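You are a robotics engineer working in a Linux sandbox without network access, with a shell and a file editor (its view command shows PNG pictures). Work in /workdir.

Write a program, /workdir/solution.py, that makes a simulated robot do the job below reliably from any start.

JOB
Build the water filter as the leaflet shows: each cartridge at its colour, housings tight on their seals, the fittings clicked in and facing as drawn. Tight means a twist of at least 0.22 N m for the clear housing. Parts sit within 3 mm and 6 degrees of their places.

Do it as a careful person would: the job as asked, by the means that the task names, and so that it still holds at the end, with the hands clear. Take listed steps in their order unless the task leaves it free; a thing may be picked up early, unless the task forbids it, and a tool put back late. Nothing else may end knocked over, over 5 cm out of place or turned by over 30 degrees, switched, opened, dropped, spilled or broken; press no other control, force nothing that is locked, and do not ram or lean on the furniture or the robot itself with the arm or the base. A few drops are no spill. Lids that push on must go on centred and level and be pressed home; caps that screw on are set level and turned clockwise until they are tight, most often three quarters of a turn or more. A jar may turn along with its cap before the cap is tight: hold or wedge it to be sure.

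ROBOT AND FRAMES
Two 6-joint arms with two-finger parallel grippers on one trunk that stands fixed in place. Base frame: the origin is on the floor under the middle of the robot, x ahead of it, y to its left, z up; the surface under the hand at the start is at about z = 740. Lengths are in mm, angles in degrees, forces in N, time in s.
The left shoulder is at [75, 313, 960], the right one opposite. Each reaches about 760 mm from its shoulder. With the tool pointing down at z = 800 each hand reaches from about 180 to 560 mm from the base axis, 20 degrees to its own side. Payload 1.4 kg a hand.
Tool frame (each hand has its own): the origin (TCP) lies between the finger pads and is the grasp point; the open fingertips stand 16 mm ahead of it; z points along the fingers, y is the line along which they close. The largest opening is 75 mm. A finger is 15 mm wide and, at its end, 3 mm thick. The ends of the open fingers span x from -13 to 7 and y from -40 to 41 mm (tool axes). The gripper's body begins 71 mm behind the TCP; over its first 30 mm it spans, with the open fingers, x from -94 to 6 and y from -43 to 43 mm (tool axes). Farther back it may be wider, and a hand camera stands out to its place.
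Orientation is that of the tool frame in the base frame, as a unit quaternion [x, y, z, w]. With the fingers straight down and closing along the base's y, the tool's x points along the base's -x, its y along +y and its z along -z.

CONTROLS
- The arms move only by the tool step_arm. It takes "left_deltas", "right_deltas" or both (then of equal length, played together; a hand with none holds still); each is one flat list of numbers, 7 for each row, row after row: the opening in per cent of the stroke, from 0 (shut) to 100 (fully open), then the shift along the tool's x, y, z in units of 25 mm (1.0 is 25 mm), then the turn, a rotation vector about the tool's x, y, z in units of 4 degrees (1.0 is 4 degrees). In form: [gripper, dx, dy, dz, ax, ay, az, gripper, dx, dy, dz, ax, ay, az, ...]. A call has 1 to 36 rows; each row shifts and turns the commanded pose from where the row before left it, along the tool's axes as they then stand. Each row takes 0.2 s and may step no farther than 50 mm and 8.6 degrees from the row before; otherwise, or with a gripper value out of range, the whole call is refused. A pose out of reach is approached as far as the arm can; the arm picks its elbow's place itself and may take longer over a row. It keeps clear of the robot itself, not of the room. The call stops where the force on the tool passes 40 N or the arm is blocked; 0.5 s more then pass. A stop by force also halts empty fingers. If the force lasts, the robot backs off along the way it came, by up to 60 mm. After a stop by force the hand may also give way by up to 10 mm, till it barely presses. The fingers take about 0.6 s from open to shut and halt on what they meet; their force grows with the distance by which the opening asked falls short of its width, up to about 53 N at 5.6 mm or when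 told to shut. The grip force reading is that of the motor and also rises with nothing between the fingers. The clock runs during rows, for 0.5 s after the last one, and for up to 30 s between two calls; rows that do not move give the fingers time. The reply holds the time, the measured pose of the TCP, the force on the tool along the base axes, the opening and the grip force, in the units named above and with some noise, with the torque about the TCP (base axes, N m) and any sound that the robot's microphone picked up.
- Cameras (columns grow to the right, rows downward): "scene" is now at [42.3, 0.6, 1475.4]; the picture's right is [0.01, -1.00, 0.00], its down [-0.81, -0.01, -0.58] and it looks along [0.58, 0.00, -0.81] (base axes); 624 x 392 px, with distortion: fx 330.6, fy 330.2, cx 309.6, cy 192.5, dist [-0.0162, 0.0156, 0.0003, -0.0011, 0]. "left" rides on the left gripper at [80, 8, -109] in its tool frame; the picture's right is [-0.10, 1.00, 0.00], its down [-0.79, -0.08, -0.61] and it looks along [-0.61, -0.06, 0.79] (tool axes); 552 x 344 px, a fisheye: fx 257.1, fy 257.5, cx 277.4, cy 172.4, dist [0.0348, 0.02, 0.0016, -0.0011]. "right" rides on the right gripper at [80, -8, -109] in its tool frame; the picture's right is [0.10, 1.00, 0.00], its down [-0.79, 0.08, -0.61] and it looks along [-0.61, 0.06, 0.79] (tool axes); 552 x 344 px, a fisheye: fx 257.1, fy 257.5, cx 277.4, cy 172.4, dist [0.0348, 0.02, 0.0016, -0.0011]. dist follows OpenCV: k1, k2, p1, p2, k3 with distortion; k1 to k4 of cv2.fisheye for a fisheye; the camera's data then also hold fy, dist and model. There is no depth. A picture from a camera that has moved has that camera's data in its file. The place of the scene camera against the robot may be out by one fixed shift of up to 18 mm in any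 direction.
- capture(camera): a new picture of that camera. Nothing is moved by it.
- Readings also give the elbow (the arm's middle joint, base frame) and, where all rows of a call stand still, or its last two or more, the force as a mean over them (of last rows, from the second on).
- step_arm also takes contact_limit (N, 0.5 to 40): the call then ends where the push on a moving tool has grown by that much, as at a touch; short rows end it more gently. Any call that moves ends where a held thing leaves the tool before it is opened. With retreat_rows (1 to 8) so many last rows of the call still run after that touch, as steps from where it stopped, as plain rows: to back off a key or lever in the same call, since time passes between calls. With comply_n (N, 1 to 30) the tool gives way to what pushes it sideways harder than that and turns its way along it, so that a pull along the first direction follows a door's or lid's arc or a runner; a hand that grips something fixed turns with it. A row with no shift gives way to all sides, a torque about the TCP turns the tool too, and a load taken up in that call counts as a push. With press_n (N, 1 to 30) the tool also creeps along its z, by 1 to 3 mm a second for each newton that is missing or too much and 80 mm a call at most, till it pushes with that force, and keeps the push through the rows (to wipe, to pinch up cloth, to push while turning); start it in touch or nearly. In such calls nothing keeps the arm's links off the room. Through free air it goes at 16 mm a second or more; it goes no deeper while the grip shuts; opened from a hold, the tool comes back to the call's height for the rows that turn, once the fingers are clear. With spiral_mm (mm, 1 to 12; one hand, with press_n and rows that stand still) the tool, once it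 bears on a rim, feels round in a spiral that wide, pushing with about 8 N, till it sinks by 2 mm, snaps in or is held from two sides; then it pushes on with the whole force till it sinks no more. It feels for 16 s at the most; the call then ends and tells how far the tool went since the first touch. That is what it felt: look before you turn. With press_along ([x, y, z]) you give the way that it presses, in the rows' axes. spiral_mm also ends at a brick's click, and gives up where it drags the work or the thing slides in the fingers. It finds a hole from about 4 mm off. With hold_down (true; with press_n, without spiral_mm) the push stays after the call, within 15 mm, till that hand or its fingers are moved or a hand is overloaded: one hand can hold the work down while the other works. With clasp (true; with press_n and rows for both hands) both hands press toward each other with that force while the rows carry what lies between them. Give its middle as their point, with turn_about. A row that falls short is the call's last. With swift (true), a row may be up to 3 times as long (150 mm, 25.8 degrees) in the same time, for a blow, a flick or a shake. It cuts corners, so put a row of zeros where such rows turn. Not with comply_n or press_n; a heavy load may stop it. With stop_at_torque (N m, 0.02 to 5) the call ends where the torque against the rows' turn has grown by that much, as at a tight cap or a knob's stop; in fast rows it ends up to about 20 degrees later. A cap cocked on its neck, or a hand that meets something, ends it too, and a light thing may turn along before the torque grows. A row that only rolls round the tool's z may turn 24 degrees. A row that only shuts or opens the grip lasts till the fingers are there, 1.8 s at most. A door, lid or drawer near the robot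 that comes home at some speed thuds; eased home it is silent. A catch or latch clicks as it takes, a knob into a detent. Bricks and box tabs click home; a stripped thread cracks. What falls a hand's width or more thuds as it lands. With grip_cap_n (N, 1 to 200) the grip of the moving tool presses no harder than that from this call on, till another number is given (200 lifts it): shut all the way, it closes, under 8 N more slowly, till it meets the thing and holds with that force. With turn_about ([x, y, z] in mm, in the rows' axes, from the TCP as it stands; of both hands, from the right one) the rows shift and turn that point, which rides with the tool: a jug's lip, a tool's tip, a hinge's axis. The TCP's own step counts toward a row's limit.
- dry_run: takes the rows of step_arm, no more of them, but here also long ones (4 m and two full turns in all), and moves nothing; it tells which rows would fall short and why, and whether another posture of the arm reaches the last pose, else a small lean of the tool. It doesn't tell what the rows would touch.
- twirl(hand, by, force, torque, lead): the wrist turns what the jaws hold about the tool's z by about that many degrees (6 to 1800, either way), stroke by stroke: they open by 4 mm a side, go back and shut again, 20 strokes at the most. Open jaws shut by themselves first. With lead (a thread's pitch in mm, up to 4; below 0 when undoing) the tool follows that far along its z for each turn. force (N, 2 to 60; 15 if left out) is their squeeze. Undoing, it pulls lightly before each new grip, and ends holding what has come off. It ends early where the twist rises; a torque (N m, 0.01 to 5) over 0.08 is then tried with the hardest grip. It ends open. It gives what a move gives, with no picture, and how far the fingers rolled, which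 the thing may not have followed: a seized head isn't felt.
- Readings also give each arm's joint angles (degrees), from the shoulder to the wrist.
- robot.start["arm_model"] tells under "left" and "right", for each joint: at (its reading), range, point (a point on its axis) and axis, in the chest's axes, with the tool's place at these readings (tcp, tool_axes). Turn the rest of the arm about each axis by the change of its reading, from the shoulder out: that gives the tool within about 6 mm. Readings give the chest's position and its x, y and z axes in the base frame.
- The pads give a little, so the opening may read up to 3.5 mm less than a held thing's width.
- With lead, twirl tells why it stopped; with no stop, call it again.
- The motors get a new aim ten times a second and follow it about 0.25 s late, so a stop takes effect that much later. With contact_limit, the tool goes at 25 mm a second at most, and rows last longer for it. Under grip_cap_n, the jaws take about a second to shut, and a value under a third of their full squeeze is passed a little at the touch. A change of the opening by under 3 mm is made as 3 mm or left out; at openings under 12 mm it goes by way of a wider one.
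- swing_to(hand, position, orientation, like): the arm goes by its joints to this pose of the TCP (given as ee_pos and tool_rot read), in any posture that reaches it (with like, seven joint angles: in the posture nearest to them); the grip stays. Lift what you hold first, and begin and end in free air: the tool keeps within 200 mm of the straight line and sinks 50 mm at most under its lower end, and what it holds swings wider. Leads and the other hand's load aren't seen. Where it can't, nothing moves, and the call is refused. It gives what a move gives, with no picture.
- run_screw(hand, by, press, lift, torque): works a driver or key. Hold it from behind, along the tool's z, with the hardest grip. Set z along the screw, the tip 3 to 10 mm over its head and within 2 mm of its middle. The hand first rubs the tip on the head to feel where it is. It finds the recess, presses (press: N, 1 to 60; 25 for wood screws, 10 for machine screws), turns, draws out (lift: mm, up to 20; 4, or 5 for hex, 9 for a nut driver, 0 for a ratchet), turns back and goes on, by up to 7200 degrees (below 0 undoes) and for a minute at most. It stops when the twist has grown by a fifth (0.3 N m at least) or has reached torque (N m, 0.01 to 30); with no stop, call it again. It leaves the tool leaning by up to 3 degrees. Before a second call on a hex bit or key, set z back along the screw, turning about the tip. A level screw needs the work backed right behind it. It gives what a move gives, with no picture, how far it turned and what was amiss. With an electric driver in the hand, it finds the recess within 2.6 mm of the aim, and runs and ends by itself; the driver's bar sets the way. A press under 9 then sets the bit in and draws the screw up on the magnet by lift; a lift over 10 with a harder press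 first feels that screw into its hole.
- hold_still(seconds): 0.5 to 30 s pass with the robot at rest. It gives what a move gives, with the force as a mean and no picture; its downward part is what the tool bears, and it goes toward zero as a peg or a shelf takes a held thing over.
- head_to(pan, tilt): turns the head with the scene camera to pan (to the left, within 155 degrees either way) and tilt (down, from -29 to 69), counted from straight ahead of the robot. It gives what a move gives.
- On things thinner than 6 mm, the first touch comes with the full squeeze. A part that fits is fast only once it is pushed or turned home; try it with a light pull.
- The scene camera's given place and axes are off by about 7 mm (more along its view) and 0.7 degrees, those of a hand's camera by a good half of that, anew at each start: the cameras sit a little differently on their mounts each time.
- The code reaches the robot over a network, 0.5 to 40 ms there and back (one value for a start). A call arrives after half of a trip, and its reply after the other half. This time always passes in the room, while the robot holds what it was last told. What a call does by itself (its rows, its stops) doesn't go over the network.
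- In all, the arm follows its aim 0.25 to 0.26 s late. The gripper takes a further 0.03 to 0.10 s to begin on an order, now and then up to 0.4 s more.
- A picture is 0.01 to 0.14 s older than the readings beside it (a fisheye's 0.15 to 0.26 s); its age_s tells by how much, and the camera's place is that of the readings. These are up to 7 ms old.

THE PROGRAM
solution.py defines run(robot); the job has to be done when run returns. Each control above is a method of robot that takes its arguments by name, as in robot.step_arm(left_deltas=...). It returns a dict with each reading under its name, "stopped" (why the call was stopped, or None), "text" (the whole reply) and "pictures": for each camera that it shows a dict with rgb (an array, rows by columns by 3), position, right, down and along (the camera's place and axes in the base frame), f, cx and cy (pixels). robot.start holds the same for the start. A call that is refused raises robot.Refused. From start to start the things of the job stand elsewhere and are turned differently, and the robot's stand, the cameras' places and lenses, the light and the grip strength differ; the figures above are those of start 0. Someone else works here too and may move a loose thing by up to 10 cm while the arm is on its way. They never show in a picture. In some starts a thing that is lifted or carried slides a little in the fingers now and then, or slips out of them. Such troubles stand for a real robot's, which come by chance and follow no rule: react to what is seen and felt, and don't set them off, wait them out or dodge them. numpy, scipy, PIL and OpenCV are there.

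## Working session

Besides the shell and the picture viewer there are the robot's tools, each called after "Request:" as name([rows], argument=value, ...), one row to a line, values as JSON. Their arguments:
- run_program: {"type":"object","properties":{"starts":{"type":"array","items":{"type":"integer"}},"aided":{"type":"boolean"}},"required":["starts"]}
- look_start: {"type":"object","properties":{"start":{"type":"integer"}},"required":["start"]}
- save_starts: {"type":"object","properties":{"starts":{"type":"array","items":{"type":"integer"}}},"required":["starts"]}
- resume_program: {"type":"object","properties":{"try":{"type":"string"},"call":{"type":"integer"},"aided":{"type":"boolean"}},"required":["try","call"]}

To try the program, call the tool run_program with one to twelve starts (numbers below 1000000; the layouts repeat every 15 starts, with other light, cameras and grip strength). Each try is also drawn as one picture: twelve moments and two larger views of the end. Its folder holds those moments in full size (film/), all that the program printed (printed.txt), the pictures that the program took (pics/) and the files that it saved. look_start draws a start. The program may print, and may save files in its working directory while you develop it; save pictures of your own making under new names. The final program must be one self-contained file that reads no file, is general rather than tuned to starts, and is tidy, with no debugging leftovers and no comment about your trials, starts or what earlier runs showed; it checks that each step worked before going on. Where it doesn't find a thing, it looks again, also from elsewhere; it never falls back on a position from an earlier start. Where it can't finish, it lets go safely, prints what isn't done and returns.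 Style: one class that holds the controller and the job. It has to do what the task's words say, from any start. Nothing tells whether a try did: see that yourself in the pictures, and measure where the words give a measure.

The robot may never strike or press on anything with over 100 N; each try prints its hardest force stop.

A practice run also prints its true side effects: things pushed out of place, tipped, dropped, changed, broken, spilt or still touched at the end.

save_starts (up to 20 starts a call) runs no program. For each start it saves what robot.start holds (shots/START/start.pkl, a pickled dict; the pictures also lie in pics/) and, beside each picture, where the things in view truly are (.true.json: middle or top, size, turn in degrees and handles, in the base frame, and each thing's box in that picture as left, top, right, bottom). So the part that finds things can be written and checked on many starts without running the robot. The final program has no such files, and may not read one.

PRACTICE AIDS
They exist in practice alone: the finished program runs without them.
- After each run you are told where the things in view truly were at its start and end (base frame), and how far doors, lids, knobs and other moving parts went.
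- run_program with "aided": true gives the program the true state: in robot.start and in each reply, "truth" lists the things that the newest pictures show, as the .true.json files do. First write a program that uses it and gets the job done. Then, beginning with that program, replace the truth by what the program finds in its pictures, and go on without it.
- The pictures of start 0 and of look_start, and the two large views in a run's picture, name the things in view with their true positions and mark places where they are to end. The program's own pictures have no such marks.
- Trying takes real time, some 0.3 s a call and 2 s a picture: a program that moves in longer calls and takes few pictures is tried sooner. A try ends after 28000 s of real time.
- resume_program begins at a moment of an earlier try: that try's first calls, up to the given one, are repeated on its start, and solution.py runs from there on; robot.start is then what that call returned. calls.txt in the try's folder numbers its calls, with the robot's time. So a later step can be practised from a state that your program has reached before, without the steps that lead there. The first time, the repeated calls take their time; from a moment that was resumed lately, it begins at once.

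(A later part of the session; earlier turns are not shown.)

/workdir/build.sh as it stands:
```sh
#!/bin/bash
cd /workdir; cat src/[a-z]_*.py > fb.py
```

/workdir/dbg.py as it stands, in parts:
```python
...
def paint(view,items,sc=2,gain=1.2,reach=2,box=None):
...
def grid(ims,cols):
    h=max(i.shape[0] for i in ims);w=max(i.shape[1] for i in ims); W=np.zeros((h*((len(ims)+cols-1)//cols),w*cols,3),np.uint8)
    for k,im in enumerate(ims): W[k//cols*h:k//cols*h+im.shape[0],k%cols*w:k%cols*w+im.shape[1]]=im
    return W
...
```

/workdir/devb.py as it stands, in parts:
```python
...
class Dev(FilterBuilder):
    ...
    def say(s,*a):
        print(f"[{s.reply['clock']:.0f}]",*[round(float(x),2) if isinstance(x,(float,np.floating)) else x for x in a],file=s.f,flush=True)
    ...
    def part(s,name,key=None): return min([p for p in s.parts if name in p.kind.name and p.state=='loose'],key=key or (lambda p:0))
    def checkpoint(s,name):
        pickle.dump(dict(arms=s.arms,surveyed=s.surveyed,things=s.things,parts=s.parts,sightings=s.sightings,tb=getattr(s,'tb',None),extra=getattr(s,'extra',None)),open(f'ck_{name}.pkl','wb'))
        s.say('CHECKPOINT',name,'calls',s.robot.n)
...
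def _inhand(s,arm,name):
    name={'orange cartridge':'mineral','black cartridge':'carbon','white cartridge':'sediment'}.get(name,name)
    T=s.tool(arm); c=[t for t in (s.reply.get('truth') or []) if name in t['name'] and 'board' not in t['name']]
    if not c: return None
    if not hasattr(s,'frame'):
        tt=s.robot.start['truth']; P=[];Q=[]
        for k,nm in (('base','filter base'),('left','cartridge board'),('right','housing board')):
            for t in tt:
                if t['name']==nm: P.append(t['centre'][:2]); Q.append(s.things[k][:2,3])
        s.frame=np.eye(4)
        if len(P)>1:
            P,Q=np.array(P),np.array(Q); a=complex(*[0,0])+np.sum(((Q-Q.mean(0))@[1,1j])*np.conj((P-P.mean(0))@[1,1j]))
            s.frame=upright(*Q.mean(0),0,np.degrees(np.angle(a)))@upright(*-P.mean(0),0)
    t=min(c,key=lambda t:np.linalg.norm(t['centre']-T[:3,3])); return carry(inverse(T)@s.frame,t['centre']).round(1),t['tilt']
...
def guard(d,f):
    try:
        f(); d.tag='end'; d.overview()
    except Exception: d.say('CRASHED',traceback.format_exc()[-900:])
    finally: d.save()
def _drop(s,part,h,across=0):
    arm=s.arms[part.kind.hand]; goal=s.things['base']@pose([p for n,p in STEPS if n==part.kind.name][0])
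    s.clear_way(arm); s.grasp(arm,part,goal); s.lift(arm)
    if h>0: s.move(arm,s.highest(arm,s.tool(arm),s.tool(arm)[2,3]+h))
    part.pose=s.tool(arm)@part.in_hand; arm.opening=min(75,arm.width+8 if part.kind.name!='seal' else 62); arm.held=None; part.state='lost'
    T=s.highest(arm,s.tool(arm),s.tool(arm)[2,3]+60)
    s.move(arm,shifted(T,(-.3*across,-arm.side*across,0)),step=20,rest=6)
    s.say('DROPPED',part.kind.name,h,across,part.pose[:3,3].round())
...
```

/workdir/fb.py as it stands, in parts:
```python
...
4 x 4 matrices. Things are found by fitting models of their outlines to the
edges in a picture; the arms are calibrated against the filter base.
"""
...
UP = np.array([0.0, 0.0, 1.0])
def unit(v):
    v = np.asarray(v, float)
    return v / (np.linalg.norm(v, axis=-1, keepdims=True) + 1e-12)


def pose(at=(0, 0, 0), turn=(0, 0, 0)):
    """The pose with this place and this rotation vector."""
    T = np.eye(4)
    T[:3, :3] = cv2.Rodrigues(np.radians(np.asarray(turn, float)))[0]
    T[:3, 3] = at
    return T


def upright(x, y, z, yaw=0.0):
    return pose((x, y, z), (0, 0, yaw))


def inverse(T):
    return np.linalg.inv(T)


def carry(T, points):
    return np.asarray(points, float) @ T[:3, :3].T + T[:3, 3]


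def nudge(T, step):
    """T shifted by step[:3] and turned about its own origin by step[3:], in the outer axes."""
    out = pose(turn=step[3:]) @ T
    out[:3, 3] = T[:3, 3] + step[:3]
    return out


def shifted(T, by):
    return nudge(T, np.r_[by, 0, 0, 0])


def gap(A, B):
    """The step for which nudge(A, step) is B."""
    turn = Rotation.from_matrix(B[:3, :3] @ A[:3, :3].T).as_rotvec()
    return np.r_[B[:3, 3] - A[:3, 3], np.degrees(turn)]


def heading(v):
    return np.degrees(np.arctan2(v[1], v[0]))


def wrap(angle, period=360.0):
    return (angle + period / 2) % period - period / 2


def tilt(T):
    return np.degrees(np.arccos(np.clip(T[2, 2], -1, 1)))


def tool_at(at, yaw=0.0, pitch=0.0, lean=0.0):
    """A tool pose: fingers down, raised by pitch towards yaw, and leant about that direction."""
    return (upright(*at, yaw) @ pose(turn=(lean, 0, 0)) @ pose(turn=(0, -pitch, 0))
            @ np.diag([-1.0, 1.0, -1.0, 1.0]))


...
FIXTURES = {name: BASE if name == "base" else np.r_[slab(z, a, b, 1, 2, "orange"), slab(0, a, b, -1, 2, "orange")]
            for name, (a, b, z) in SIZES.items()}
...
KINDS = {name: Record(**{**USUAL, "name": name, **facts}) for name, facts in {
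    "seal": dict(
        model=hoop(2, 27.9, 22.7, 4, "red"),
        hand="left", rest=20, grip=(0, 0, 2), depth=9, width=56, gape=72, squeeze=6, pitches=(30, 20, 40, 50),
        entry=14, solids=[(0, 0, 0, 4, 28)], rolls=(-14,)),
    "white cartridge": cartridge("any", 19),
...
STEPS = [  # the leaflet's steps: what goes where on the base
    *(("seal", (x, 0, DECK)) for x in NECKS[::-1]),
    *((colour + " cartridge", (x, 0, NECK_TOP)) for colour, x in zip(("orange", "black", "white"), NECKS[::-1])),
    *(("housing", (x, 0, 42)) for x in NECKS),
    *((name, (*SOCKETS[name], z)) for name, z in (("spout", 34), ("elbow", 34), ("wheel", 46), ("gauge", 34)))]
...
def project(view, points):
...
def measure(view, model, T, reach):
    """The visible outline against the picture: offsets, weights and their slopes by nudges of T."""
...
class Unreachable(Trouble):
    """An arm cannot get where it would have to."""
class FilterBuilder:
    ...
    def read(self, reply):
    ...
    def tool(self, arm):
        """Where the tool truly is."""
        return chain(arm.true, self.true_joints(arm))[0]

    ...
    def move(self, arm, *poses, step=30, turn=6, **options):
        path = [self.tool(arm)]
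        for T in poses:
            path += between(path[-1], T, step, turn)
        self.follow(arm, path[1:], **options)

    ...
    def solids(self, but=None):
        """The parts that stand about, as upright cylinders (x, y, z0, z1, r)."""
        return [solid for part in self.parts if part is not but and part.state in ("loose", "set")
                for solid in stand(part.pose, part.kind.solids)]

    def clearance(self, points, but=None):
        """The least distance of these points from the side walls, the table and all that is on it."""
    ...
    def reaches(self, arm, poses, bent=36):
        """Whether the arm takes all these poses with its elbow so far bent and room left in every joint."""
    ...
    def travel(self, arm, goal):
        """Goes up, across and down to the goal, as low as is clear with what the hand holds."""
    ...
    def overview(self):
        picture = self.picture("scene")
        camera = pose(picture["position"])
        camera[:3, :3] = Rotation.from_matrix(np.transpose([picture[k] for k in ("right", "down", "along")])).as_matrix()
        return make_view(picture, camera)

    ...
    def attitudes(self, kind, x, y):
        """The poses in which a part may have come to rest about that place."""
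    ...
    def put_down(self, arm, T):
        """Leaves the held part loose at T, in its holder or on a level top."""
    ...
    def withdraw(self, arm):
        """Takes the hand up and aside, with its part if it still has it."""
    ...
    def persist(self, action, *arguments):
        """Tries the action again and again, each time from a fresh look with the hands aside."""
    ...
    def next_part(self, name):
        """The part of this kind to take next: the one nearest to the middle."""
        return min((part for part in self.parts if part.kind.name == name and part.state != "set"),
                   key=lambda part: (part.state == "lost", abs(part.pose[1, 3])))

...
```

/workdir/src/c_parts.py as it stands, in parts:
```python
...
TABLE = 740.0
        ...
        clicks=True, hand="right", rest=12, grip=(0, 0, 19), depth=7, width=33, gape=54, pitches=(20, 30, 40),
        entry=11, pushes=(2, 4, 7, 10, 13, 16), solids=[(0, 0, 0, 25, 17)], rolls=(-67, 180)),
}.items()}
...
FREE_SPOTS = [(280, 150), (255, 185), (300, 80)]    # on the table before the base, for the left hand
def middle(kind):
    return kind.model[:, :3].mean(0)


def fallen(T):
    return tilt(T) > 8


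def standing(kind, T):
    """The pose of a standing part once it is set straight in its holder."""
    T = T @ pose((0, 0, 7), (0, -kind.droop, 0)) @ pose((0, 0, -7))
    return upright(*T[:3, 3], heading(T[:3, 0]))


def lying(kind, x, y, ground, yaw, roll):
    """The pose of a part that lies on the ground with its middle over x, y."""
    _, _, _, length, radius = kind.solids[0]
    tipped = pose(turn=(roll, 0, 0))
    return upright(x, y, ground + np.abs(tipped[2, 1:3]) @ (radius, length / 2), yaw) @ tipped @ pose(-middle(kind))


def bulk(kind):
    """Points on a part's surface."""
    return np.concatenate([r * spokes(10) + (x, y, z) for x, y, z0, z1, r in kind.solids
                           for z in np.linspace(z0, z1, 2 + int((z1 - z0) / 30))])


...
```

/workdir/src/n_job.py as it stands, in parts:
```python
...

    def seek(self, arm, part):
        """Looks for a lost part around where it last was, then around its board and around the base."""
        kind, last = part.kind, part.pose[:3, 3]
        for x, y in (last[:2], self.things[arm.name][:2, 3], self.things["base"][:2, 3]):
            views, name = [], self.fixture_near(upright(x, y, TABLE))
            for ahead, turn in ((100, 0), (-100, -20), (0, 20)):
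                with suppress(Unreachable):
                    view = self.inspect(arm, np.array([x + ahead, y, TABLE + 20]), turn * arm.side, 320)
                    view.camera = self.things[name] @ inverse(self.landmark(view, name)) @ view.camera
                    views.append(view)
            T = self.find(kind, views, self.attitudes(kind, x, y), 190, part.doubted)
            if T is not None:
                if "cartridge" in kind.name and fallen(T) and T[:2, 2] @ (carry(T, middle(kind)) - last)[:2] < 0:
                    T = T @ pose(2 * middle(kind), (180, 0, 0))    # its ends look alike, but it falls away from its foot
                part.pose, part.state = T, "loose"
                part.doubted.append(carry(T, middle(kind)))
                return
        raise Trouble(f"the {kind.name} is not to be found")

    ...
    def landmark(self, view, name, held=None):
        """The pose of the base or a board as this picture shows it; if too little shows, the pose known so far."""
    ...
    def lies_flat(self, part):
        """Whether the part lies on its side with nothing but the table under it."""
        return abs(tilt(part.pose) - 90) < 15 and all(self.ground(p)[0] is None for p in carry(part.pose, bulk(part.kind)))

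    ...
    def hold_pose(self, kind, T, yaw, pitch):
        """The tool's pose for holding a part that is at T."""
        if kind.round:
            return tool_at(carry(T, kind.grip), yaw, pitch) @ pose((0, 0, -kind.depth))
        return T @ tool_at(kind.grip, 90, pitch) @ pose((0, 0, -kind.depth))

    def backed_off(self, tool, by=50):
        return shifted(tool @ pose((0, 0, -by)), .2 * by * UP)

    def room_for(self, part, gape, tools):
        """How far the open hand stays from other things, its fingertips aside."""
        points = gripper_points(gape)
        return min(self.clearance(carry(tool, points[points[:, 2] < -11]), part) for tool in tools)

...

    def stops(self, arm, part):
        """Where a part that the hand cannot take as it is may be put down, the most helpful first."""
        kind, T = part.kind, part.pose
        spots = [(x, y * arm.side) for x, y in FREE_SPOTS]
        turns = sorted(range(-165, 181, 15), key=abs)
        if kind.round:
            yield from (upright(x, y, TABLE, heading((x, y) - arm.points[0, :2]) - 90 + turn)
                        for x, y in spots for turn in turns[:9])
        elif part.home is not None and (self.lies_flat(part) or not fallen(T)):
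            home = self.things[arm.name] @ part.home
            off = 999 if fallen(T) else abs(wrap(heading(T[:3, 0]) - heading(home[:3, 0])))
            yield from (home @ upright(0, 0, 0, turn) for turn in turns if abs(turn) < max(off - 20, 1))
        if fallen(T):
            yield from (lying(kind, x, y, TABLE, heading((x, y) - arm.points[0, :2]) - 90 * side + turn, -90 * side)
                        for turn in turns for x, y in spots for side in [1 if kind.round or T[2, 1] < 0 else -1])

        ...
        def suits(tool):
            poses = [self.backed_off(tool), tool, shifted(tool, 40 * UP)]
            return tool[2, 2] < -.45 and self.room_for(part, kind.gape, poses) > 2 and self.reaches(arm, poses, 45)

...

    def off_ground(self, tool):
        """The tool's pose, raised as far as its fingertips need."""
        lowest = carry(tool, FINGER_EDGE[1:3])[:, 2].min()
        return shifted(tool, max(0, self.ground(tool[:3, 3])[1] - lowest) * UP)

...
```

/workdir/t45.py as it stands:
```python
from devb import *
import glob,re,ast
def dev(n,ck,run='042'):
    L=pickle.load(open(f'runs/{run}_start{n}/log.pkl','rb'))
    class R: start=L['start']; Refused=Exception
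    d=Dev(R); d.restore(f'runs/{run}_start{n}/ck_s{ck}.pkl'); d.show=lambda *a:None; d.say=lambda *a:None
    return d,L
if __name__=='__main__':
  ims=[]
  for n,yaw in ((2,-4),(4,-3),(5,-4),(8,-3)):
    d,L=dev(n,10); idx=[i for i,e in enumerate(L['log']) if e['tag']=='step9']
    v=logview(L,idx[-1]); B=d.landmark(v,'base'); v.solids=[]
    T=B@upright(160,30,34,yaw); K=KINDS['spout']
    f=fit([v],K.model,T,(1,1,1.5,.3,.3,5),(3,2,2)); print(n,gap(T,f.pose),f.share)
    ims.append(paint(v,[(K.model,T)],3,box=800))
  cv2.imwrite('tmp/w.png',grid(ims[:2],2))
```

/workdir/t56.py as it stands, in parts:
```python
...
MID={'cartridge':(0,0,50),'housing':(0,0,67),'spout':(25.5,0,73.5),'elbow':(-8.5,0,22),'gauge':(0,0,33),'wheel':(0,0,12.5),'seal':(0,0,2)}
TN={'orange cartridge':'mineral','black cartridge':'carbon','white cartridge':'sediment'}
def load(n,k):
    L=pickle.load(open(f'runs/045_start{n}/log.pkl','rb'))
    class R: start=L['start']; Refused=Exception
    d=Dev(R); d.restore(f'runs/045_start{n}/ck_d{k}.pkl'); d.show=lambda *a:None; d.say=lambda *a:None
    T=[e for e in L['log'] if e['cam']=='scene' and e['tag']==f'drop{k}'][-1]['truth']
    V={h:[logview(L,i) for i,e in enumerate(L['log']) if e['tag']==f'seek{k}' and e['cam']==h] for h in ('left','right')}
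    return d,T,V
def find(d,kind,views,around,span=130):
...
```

```bash
cd /workdir; python - <<'EOF'
import re
p='src/n_job.py'; s=open(p).read()
old=s[s.index("    def stops(self, arm, part):"):s.index("    def off_ground(self, tool):")]
new='''    def suits(self, arm, part, tool):
        """Whether the hand can take or leave the part at this pose of the tool."""
        poses = [self.backed_off(tool), tool, shifted(tool, 40 * UP)]
        return tool[2, 2] < -.45 and self.room_for(part, part.kind.gape, poses) > 2 and self.reaches(arm, poses, 45)

    def stops(self, arm, part):
        """Where a part that the hand cannot take as it is may be put down, the most helpful first."""
        kind, T = part.kind, part.pose
        turns = sorted(range(-165, 181, 15), key=abs)
        spots = [(x, y * arm.side, heading((x, y * arm.side) - arm.points[0, :2]) + turn)
                 for turn in turns for x, y in FREE_SPOTS]

        def vacant(stop):
            return self.clearance(carry(stop, bulk(kind)) + 12 * UP, part) > 10

        if kind.round:
            yield from filter(vacant, (upright(x, y, TABLE, yaw - 90) for x, y, yaw in spots))
        elif part.home is not None and (self.lies_flat(part) or not fallen(T)):
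            home = self.things[arm.name] @ part.home
            off = 999 if fallen(T) else abs(wrap(heading(T[:3, 0]) - heading(home[:3, 0])))
            yield from (home @ upright(0, 0, 0, turn) for turn in turns if abs(turn) < max(off - 20, 1))
        side = 1 if kind.round or T[2, 1] < 0 else -1
        for x, y, yaw in spots if fallen(T) else ():
            stop = lying(kind, x, y, TABLE, yaw - 90 * side, -90 * side)
            if vacant(stop) and self.suits(arm, part, self.grip_pose(kind, stop, 90 * side, 60)):
                yield stop

    def detour(self, arm, part):
        """A hold and a stop that bring the part nearer to standing as drawn."""
        kind = part.kind
        if kind.round:
            upward = (UP + .05 * unit(arm.points[0] - part.pose[:3, 3])) @ part.pose[:3, :3]
            part.pose = part.pose @ upright(0, 0, 0, heading(upward) + 90)
        T = part.pose if fallen(part.pose) else standing(kind, part.pose)
        tools = [self.grip_pose(kind, T, facing, pitch) for facing in (90, -90) for pitch in range(-175, 181, 5)]
        tools = [tool for tool in tools if self.suits(arm, part, tool)]
        for stop in self.stops(arm, part):
            for here, there in sorted(((tool, stop @ inverse(T) @ tool) for tool in tools),
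                                      key=lambda pair: max(pair[0][2, 2], pair[1][2, 2])):
                between_them = [shifted(nudge(here, gap(here, there) * share), 60 * UP) for share in (0, .5, 1)]
                if self.suits(arm, part, there) and self.reaches(arm, between_them):
                    return Record(hold=inverse(T) @ here, yaw=None, stop=stop)
        raise Unreachable(f"the {kind.name} cannot be reached")

    def grip_pose(self, kind, T, facing, pitch):
        """The tool's pose for holding a part at T, with facing and pitch in the part's own frame."""
        return self.off_ground(T @ tool_at(kind.grip, facing, pitch) @ pose((0, 0, -kind.depth)))

'''
s=s.replace(old,new)
s=s.replace("        return T @ tool_at(kind.grip, 90, pitch) @ pose((0, 0, -kind.depth))\n\n    def backed_off","        return self.grip_pose(kind, T, 90, pitch)\n\n    def backed_off")
open(p,'w').write(s)
p='src/c_parts.py'; s=open(p).read()
s=s.replace("rolls=(-67, 180)","rolls=(-67,)")
s=re.sub(r"FREE_SPOTS = .*","FREE_SPOTS = [(255, 185), (230, 215), (220, 160), (280, 150)]    # on the table before the base, for the left hand",s)
open(p,'w').write(s)
EOF
./build.sh; (timeout 550 python t58.py 17 20 25 > tmp/o1.txt 2>&1 &) ; timeout 550 python t58.py 21 23 26 > tmp/o2.txt 2>&1; sleep 8; cat tmp/o1.txt tmp/o2.txt | cut -c1-170
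```

```text
17 seal -132 -14 19>5 t0 y-121 [255. 185.] | final p30 1
17 orange cartridge overlap
17 housing overlap
17 spout -179 90 5>5 t90 y117 [ 230. -215.] | 30>60 t0 y167 [ 386. -258.] | 0>0 t0 y-88 [ 395. -269.] | final p20 2
17 spout 33 -90 0>0 t90 y-49 [ 220. -160.] | 30>60 t0 y-88 [ 395. -269.] | final p20 1
17 elbow -171 -90 5>5 t90 y-124 [280. 150.] | 30>60 t0 y-90 [454. 425.] | final p30 2
17 elbow -102 90 15>15 t90 y18 [230. 215.] | 30>60 t0 y-180 [462. 417.] | final p20 5
17 wheel 95 -67 32>35 t0 y-14 [ 255. -185.] | final p40 2
17 gauge 64 90 0>0 t90 y59 [255. 185.] | 30>60 t0 y167 [456. 315.] | 0>0 t0 y-88 [457. 317.] | final p40 2
17 gauge -30 -90 0>0 t90 y-121 [255. 185.] | 30>60 t0 y-88 [457. 317.] | final p40 1
20 seal 130 -14 24>10 t0 y-121 [255. 185.] | final p40 2
20 orange cartridge 170 -90 30>60 t0 y-166 [255. 185.] | final p45 2
20 housing -112 -90 2>0 t90 y-59 [ 255. -185.] | 35>55 t0 y-26 [ 280. -150.] | final p55 3
20 spout 125 90 0>0 t90 y121 [ 255. -185.] | 30>60 t0 y164 [ 397. -265.] | 0>0 t0 y-91 [ 405. -276.] | final p25 2
20 spout -93 90 15>15 t90 y-179 [ 255. -185.] | 30>60 t0 y164 [ 397. -265.] | 0>0 t0 y-91 [ 405. -276.] | final p25 4
20 elbow 18 90 5>5 t90 y59 [255. 185.] | 30>60 t0 y178 [457. 390.] | final p20 1
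20 elbow -141 -90 0>0 t90 y-124 [280. 150.] | 30>60 t0 y-92 [449. 398.] | final p30 2
20 wheel -4 -67 32>35 t0 y-26 [ 280. -150.] | final p40 3
20 gauge 125 90 5>5 t90 y59 [255. 185.] | 30>60 t0 y163 [444. 288.] | 0>0 t0 y-92 [446. 289.] | final p40 2
20 gauge -98 -90 5>5 t90 y-121 [255. 185.] | 30>60 t0 y-92 [446. 289.] | final p40 1
25 seal 130 -14 19>5 t0 y-121 [255. 185.] | final p30 1
25 orange cartridge 125 -90 the orange cartridge cannot be reached 1
25 housing overlap
25 spout 164 -90 0>0 t90 y-49 [ 220. -160.] | 30>60 t0 y-95 [ 399. -268.] | final p20 1
25 spout -27 -90 0>0 t90 y-49 [ 220. -160.] | 30>60 t0 y-95 [ 399. -268.] | final p20 1
25 elbow 20 90 5>5 t90 y59 [255. 185.] | 30>60 t0 y180 [470. 407.] | final p20 1
25 elbow -55 90 15>15 t90 y18 [230. 215.] | 30>60 t0 y180 [470. 407.] | final p20 4
25 wheel -97 -67 22>45 t0 y-26 [ 280. -150.] | final p40 1
25 gauge -147 90 5>5 t90 y59 [255. 185.] | 30>60 t0 y16 [463. 308.] | 0>0 t0 y-89 [464. 306.] | final p40 1
25 gauge -155 -90 5>5 t90 y-121 [255. 185.] | 30>60 t0 y-89 [464. 306.] | final p40 1
21 seal -132 -14 24>10 t0 y-121 [255. 185.] | final p40 2
21 orange cartridge overlap
21 housing overlap
21 spout -179 90 0>0 t90 y121 [ 255. -185.] | 30>60 t0 y163 [ 393. -271.] | 0>0 t0 y-92 [ 401. -282.] | final p25 2
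21 spout 33 -90 0>0 t90 y-63 [ 230. -215.] | 30>60 t0 y-92 [ 401. -282.] | final p25 1
21 elbow -171 -90 5>5 t90 y-124 [280. 150.] | 30>60 t0 y-89 [436. 390.] | final p20 2
21 elbow -102 90 0>0 t90 y-1 [255. 185.] | 30>60 t0 y166 [444. 380.] | 0>0 t0 y-89 [436. 390.] | final p20 6
21 wheel 95 -67 32>35 t0 y-14 [ 255. -185.] | final p40 2
21 gauge 64 90 5>5 t90 y59 [255. 185.] | 30>60 t0 y16 [436. 283.] | 0>0 t0 y-89 [438. 281.] | final p40 1
21 gauge -30 -90 5>5 t90 y-121 [255. 185.] | 30>60 t0 y-89 [438. 281.] | final p40 1
23 seal 130 -14 24>10 t0 y-121 [255. 185.] | final p30 1
23 orange cartridge 170 -90 30>60 t0 y-166 [255. 185.] | final p40 2
23 housing -112 -90 5>5 t90 y-60 [ 255. -185.] | 30>60 t0 y-15 [ 255. -185.] | final p50 3
23 spout 125 90 10>10 t90 y131 [ 220. -160.] | 30>60 t0 y161 [ 374. -261.] | 0>0 t0 y-94 [ 382. -272.] | final p20 2
23 spout -93 90 15>15 t90 y-180 [ 255. -185.] | 30>60 t0 y161 [ 374. -261.] | 0>0 t0 y-94 [ 382. -272.] | final p20 4
23 elbow 18 90 5>5 t90 y59 [255. 185.] | 30>60 t0 y180 [482. 398.] | final p20 1
23 elbow -141 -90 0>0 t90 y-136 [255. 185.] | 30>60 t0 y-90 [473. 406.] | final p30 1
23 wheel -4 -67 32>35 t0 y-26 [ 280. -150.] | final p40 3
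23 gauge 125 90 0>0 t90 y59 [255. 185.] | 30>60 t0 y14 [471. 298.] | 0>0 t0 y-91 [472. 297.] | final p40 1
23 gauge -98 -90 0>0 t90 y-121 [255. 185.] | 30>60 t0 y-91 [472. 297.] | final p40 1
26 seal 130 -14 19>5 t0 y-121 [255. 185.] | final p40 2
26 orange cartridge 125 -90 the orange cartridge cannot be reached 1
26 housing overlap
26 spout 164 -90 0>0 t90 y-63 [ 230. -215.] | 30>60 t0 y-85 [ 370. -303.] | final p20 1
26 spout -27 -90 0>0 t90 y-63 [ 230. -215.] | 30>60 t0 y-85 [ 370. -303.] | final p20 1
26 elbow 20 90 10>10 t90 y41 [280. 150.] | 30>60 t0 y174 [432. 401.] | 0>0 t0 y-96 [424. 410.] | final p30 3
26 elbow -55 90 20>20 t90 y14 [255. 185.] | 30>60 t0 y174 [432. 401.] | 0>0 t0 y-96 [424. 410.] | final p30 4
26 wheel -97 -67 22>45 t0 y-26 [ 280. -150.] | final p40 2
26 gauge -147 90 15>15 t90 y63 [230. 215.] | 30>60 t0 y160 [413. 300.] | 0>0 t0 y-95 [415. 301.] | final p40 2
26 gauge -155 -90 15>15 t90 y-117 [230. 215.] | 30>60 t0 y-95 [415. 301.] | final p40 1
```

```bash
cd /workdir; cat > t61.py <<'EOF'
"offline: find() on the views of the drop run"
from t56 import *
for n in map(int,sys.argv[1:]):
    d,T,V=load(n,1); 
    tt=[t for t in T if t['name']=='filter base'][0]; 
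    for p in d.parts: p.state='lost'
    for name,kind in KINDS.items():
        ts=[t for t in T if TN.get(name,name) in t['name'] and 'board' not in t['name']]
        lie=[t for t in ts if t['tilt']>10]
        if not lie: continue
        # the others count as known
        d.parts=[]
        for nm,k in KINDS.items():
            for t in T:
                if TN.get(nm,nm) in t['name'] and 'board' not in t['name'] and t is not lie[0]:
                    P=upright(*t['centre'],t['yaw'])@pose(-middle(k)) if t['tilt']<30 else lying(k,*t['centre'][:2],TABLE+8,0,90)
                    d.parts.append(Record(kind=k,pose=P,state='loose'))
        views=V[kind.hand]; views=[views[i] for i in (4,3,5)]
        for v in views: v.solids=d.solids()
        out=[]; d.say=lambda *a:out.append(a)
        t0=time.process_time(); x,y=d.things[kind.hand][:2,3]; P=d.find(kind,views,d.attitudes(kind,x,y),190)
        print(n,name,lie[0]['tilt'],np.round(lie[0]['centre']),'->',None if P is None else ((carry(P,middle(kind))-lie[0]['centre']).round(),round(tilt(P)),round(out[-1][2],2),out[-1][3]),round(time.process_time()-t0),flush=True)
EOF
(timeout 560 python t61.py 30 31 32 33 > tmp/o1.txt 2>&1 &) ; timeout 560 python t61.py 34 35 36 37 > tmp/o2.txt 2>&1; sleep 10; cat tmp/o1.txt tmp/o2.txt | cut -c1-170
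```

```text
30 orange cartridge 90 [488. 430. 770.] -> (array([ 6., -1.,  0.]), 91, np.float64(0.8), 159) 46
30 spout 94 [ 355. -304.  756.] -> (array([196., 176.,   1.]), 97, np.float64(0.42), 292) 139
31 spout 93 [ 438. -357.  760.] -> (array([ 6., 15., -1.]), 90, np.float64(0.48), 288) 129
31 elbow 90 [498. 423. 761.] -> (array([ 6.,  6., -1.]), 90, np.float64(0.6), 184) 76
31 gauge 102 [510. 306. 767.] -> (array([ 3., -2., -3.]), 102, np.float64(0.64), 194) 78
34 spout 94 [ 431. -391.  771.] -> (array([ 82., 232., -16.]), 92, np.float64(0.47), 253) 140
34 elbow 90 [493. 411. 761.] -> (array([-7., 14.,  2.]), 90, np.float64(0.63), 192) 86
34 gauge 102 [497. 296. 767.] -> (array([-8.,  7., -2.]), 101, np.float64(0.67), 187) 83
35 spout 102 [ 365. -360.  765.] -> (array([161., 184., -11.]), 84, np.float64(0.43), 296) 121
35 elbow 90 [481. 404. 761.] -> (array([-0., 10.,  1.]), 92, np.float64(0.56), 187) 82
```

```bash
cd /workdir; sleep 100; cat tmp/o1.txt tmp/o2.txt | cut -c1-170 | grep -v "^3[0145]"; pkill -f t61.py; cat > t62.py <<'EOF'
from t56 import *
ims=[]
for n in (30,31,34,35):
    d,T,V=load(n,1); kind=KINDS['spout']; t=[t for t in T if 'spout' in t['name']][0]
    v=V['right'][4]; q=project(v,np.array([t['centre']]))[0]
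    im=cv2.resize(v.lens['rgb'][...,::-1],None,fx=3,fy=3,interpolation=cv2.INTER_CUBIC)
    ims.append(cv2.getRectSubPix(im,(600,450),(float(q[0]*3),float(q[1]*3)))[::-1,::-1])
cv2.imwrite('tmp/w.png',grid(ims,2))
EOF
python t62.py
```

```text
(no output)
```

View /workdir/tmp/w.png

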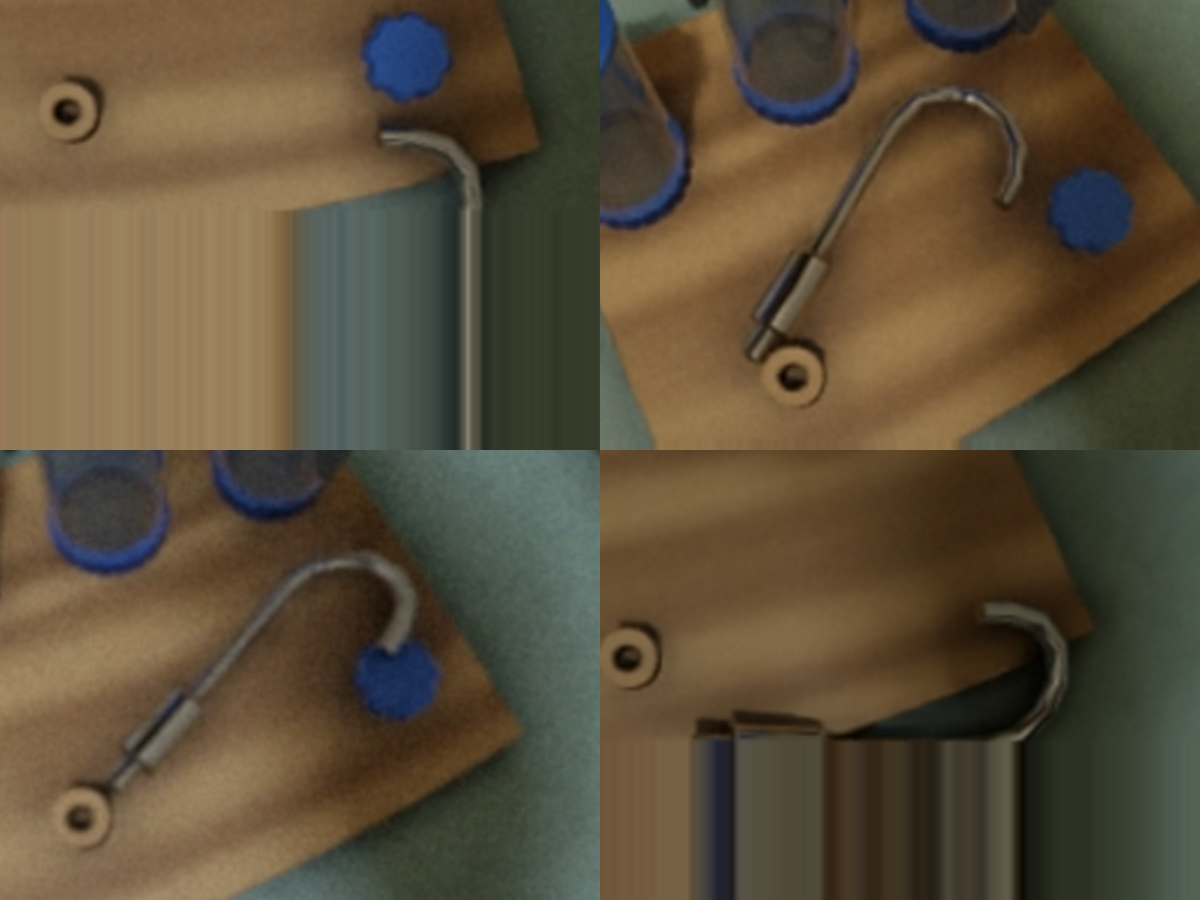

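```bash
cd /workdir; python - <<'EOF'
p='src/n_job.py'; s=open(p).read()
s=s.replace('''                    views.append(view)
            T = self.find(kind, views, self.attitudes''','''                    views.append(self.without_known(view))
            T = self.find(kind, views, self.attitudes''')
s=s.replace('''    def seek(self, arm, part):''','''    def without_known(self, view):
        """The picture with the outlines of all known things left out."""
        known = [(FIXTURES[name], T) for name, T in self.things.items()]
        known += [(part.kind.model, part.pose) for part in self.parts if part.state != "lost"]
        cover = view.hidden.astype(np.uint8)
        for pixel in np.concatenate([measure(view, model, T, 2).pixels for model, T in known]).round().astype(int):
            cv2.circle(cover, pixel.tolist(), 5, 1, -1)
        return Record(**{**vars(view), "hidden": cover > 0})

    def seek(self, arm, part):''')
open(p,'w').write(s)
EOF
./build.sh; cat > t61.py <<'EOF'
"offline: find() on the views of the drop run"
from t56 import *
only=sys.argv[1]
for n in map(int,sys.argv[2:]):
    d,T,V=load(n,1); 
    for name,kind in KINDS.items():
        if only not in name: continue
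        ts=[t for t in T if TN.get(name,name) in t['name'] and 'board' not in t['name']]
        lie=[t for t in ts if t['tilt']>10]
        if not lie: continue
        tb=[t for t in T if t['name']==('cartridge board' if kind.hand=='left' else 'housing board')][0]
        off=np.r_[d.things[kind.hand][:2,3]-tb['centre'][:2],0]
        d.parts=[]
        for nm,k in KINDS.items():
            for t in T:
                if TN.get(nm,nm) in t['name'] and 'board' not in t['name'] and t is not lie[0] and t['tilt']<30:
                    d.parts.append(Record(kind=k,pose=upright(*(t['centre']+off),t['yaw'])@pose(-np.array(MID[nm.split()[-1]])),state='loose'))
        views=V[kind.hand]; views=[views[i] for i in (4,3,5)]
        for v in views: v.camera=d.things[kind.hand]@inverse(d.landmark(v,kind.hand))@v.camera
        views=[d.without_known(v) for v in views]
        out=[]; d.say=lambda *a:out.append(a)
        t0=time.process_time(); x,y=d.things[kind.hand][:2,3]; P=d.find(kind,views,d.attitudes(kind,x,y),190)
        print(n,name,lie[0]['tilt'],np.round(lie[0]['centre']),'->',None if P is None else ((carry(P,MID[name.split()[-1]])-lie[0]['centre']-off).round(),round(tilt(P)),round(out[-1][2],2),out[-1][3]),round(time.process_time()-t0),flush=True)
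        if P is not None: cv2.imwrite(f'tmp/f{n}.png',grid([paint(v,[(kind.model,P)],1) for v in views],3))
EOF
(timeout 570 python t61.py spout 30 31 32 33 > tmp/o1.txt 2>&1 &) ; timeout 570 python t61.py spout 34 35 36 37 > tmp/o2.txt 2>&1; sleep 5; cat tmp/o1.txt tmp/o2.txt | cut -c1-170
```

```text
30 spout 94 [ 355. -304.  756.] -> (array([-3., -1., -1.]), 89, np.float64(0.41), 189) 123
31 spout 93 [ 438. -357.  760.] -> (array([ 0.,  0., -2.]), 91, np.float64(0.45), 288) 113
32 spout 93 [ 411. -362.  760.] -> (array([ 3.,  1., -6.]), 86, np.float64(0.44), 272) 123
33 spout 97 [ 427. -351.  765.] -> (array([ 2., -2., -5.]), 95, np.float64(0.53), 249) 131
34 spout 94 [ 431. -391.  771.] -> (array([  3.,  -2., -17.]), 84, np.float64(0.43), 263) 121
35 spout 102 [ 365. -360.  765.] -> (array([ 1., -4., -4.]), 98, np.float64(0.44), 201) 116
36 spout 98 [ 411. -349.  765.] -> (array([ 2.,  3., -6.]), 90, np.float64(0.48), 292) 128
37 spout 90 [ 365. -366.  756.] -> (array([-5., -2., -1.]), 96, np.float64(0.38), 210) 130
```

```bash
cd /workdir; cat tmp/drop1.py; grep -h "DROPPED" runs/045_start3[0-3]/out.txt | head -30; grep -l "is not in the hand" runs/04[0-4]*/out.txt | xargs grep -h -B1 "TROUBLE.*is not in the hand" | grep -v knob | cut -c1-150 | head -30
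```

```text
import sys; sys.path.insert(0,'/workdir')
from devb import *
import random
def job(d):
    rnd=random.Random(int(d.robot.start['left_ee_pos'][0]*100))
    d.get_bearings(); d.checkpoint('s0')
    cs=['orange cartridge','black cartridge','white cartridge']; rnd.shuffle(cs)
    for k,names in enumerate((['seal',cs[0],'housing','wheel'],['gauge','elbow',cs[1],'spout','housing'])):
        d.tag=f'drop{k}'
        for name in names:
            part=rnd.choice([p for p in d.parts if p.kind.name==name and p.state=='loose'])
            try: d.drop(part,rnd.uniform(0,70),rnd.choice((0,0,25)))
            except Trouble as why: d.say('TROUBLE',why); d.withdraw(d.arms[part.kind.hand])
        for arm in d.arms.values(): d.park(arm)
        d.overview(); d.say('TRUTH',[(t['name'],np.round(t['centre']).astype(int).tolist(),t['tilt'],t['yaw']) for t in d.truth])
        for arm in d.arms.values():
            d.tag=f'seek{k}'; B=d.things[arm.name][:3,3]
            for dx,dy,turn in ((100,0,0),(100,90,0),(0,110,-20),(-90,60,0),(0,0,20),(-90,-90,0),(20,-140,0),(100,-90,-20)):
                target=B+(dx,dy*arm.side,15); yaw=heading(target-arm.points[0])+turn*arm.side
                for pitch in (0,10,20,30,40):
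                    T=d.viewpoint(arm,target,330,yaw,pitch)
                    if d.reaches(arm,[T],40):
                        try: d.travel(arm,T); d.look(arm)
                        except Trouble as why: d.say('TROUBLE',why)
                        break
            d.park(arm)
        d.checkpoint(f'd{k}')
def run(robot):
    d=Dev(robot); guard(d,lambda:job(d))
[118] DROPPED seal 10.34 0 [378. 483. 804.]
[140] DROPPED black cartridge 19.16 0 [550. 311. 789.]
[170] DROPPED housing 40.36 0 [ 528. -295.  821.]
[194] DROPPED wheel 30.17 25 [ 404. -359.  813.]
[291] DROPPED gauge 55.49 0 [463. 348. 838.]
[314] DROPPED elbow 32.35 0 [470. 447. 814.]
[337] DROPPED orange cartridge 67.57 25 [549. 473. 829.]
[358] DROPPED spout 2.63 0 [ 409. -230.  782.]
[381] DROPPED housing 32.98 25 [ 533. -212.  812.]
[119] DROPPED seal 61.15 25 [375. 351. 854.]
[143] DROPPED white cartridge 56.13 0 [558. 351. 831.]
[172] DROPPED housing 53.29 0 [ 533. -425.  837.]
[195] DROPPED wheel 16.38 0 [ 413. -428.  797.]
[292] DROPPED gauge 35.91 25 [467. 302. 815.]
[318] DROPPED elbow 53.7 0 [467. 402. 833.]
[342] DROPPED orange cartridge 27.38 0 [546. 431. 790.]
[364] DROPPED spout 26.48 0 [ 395. -300.  808.]
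[386] DROPPED housing 59.87 0 [ 509. -261.  840.]
[116] DROPPED seal 57.58 0 [360. 448. 851.]
[136] DROPPED orange cartridge 53.99 0 [529. 448. 818.]
[162] DROPPED housing 4.18 25 [ 511. -232.  785.]
[185] DROPPED wheel 51.78 0 [ 394. -389.  831.]
[283] DROPPED gauge 62.3 0 [448. 315. 841.]
[305] DROPPED elbow 57.72 0 [452. 413. 843.]
[329] DROPPED black cartridge 50.58 0 [538. 286. 821.]
[354] DROPPED spout 37.07 25 [ 389. -265.  811.]
[379] DROPPED housing 6.26 25 [ 526. -319.  773.]
[120] DROPPED seal 21.49 0 [348. 356. 818.]
[144] DROPPED white cartridge 48.81 0 [528. 349. 827.]
[173] DROPPED housing 19.42 25 [ 514. -257.  802.]
[556] regrip 0.64 [-0.99  0.68 -1.61  0.3   0.09  0.16] 51.1 [([-85.0, 0.5, 105.0], 0, -147)]
--
[977] regrip 0.67 [-1.12  0.04 -3.38 -0.45 -0.12  0.01] 50.9 [([-85.3, 0.4, 103.0], 0, 60), ([0.0, 0.0, 103.0], 0, 46), ([84.3, -0.3, 104.0], 0, 61)]
```

```bash
cd /workdir; python - <<'EOF'
p='devb.py'; s=open(p).read()
s=s.replace("def _drop(s,part,h,across=0):","def _drop(s,part,h,across=0,tip=0,inward=0):")
s=s.replace("    part.pose=s.tool(arm)@part.in_hand; arm.opening=min(75","    if inward: s.travel(arm,shifted(s.tool(arm),(-.3*inward,-arm.side*inward,0)))\n    if tip: s.move(arm,nudge(s.tool(arm),np.r_[0,0,0,tip*unit(s.tool(arm)[:3,2]*(1,1,0))]),rest=1)\n    part.pose=s.tool(arm)@part.in_hand; arm.opening=min(75")
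s+='''
def _tell(s,name):
    name={'orange cartridge':'mineral','black cartridge':'carbon','white cartridge':'sediment'}.get(name,name)
    return [(np.round(t['centre']).astype(int).tolist(),t['tilt'],t['yaw']) for t in (s.reply.get('truth') or s.truth or []) if name in t['name'] and 'board' not in t['name']]
Dev.tell=_tell
def _put_down(s,arm,T):
    kind=arm.held.kind
    FilterBuilder.put_down(s,arm,T); s.say('PUT DOWN',kind.name,carry(T,middle(kind)).round(),round(tilt(T)),s.tell(kind.name))
Dev.put_down=_put_down
def _trial(s,k,drop=None):
    name,place=STEPS[k]; s.heard=''; part=s.next_part(name); s.tag=f'drop{k}'
    try:
        if drop:
            s.persist(s.drop,part,*drop)
            for arm in s.arms.values(): s.withdraw(arm)
            s.overview(); s.say('FELL',name,s.tell(name)); s.checkpoint(f'f{k}')
        s.persist(s.install,part,pose(place))
    except Trouble as why:
        s.say('GAVE UP',k,why); s.persist(s.finish)
    s.checkpoint(f's{k+1}')
Dev.trial=_trial
'''
open(p,'w').write(s)
EOF
timeout 500 python mock.py 2 2>&1 | tail -22 | cut -c1-200
```

```text
DONE seal [([-205.2, -202.4, 22.0], 0, 16)] 
DONE seal [([-205.2, -202.4, 22.0], 0, 16)] 
DONE seal [([-205.2, -202.4, 22.0], 0, 16)] 
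DONE orange cartridge [] 
DONE black cartridge [] 
DONE white cartridge [] 
strokes left 30 28.228862303799982 -71.77113769620001
DONE housing [] 
strokes right 51 86.44169992203737 -13.55830007796262
DONE housing [] 
strokes right 30 80.15122719249263 -19.848772807507366
DONE housing [] 
DONE spout [] snap
DONE elbow [] snapsnap
DONE wheel [] snap
DONE gauge [] snap
clock 879.8000000000008 704
```

```bash
cd /workdir; cat > tmp/drop2.py <<'EOF'
import sys; sys.path.insert(0,'/workdir')
from devb import *
import random
def job(d):
    rnd=random.Random(int(d.robot.start['left_ee_pos'][0]*100)); u=rnd.uniform
    d.screw=False; d.persist(d.get_bearings); d.checkpoint('s0')
    c=rnd.choice((3,4,5))
    d.trial(0,(u(20,60),0,0,u(130,230)))
    for k in (3,4,5): d.trial(k,(u(10,40),0,rnd.choice((-32,32))) if k==c else None)
    for k in (6,7,8): d.trial(k)
    for k in (9,10,12): d.trial(k,(u(5,60),rnd.choice((0,25))))
    d.persist(d.finish)
def run(robot):
    d=Dev(robot); guard(d,lambda:job(d))
EOF
cp tmp/drop2.py solution.py; cp -r src tmp/src_046
```

```text
(no output)
```

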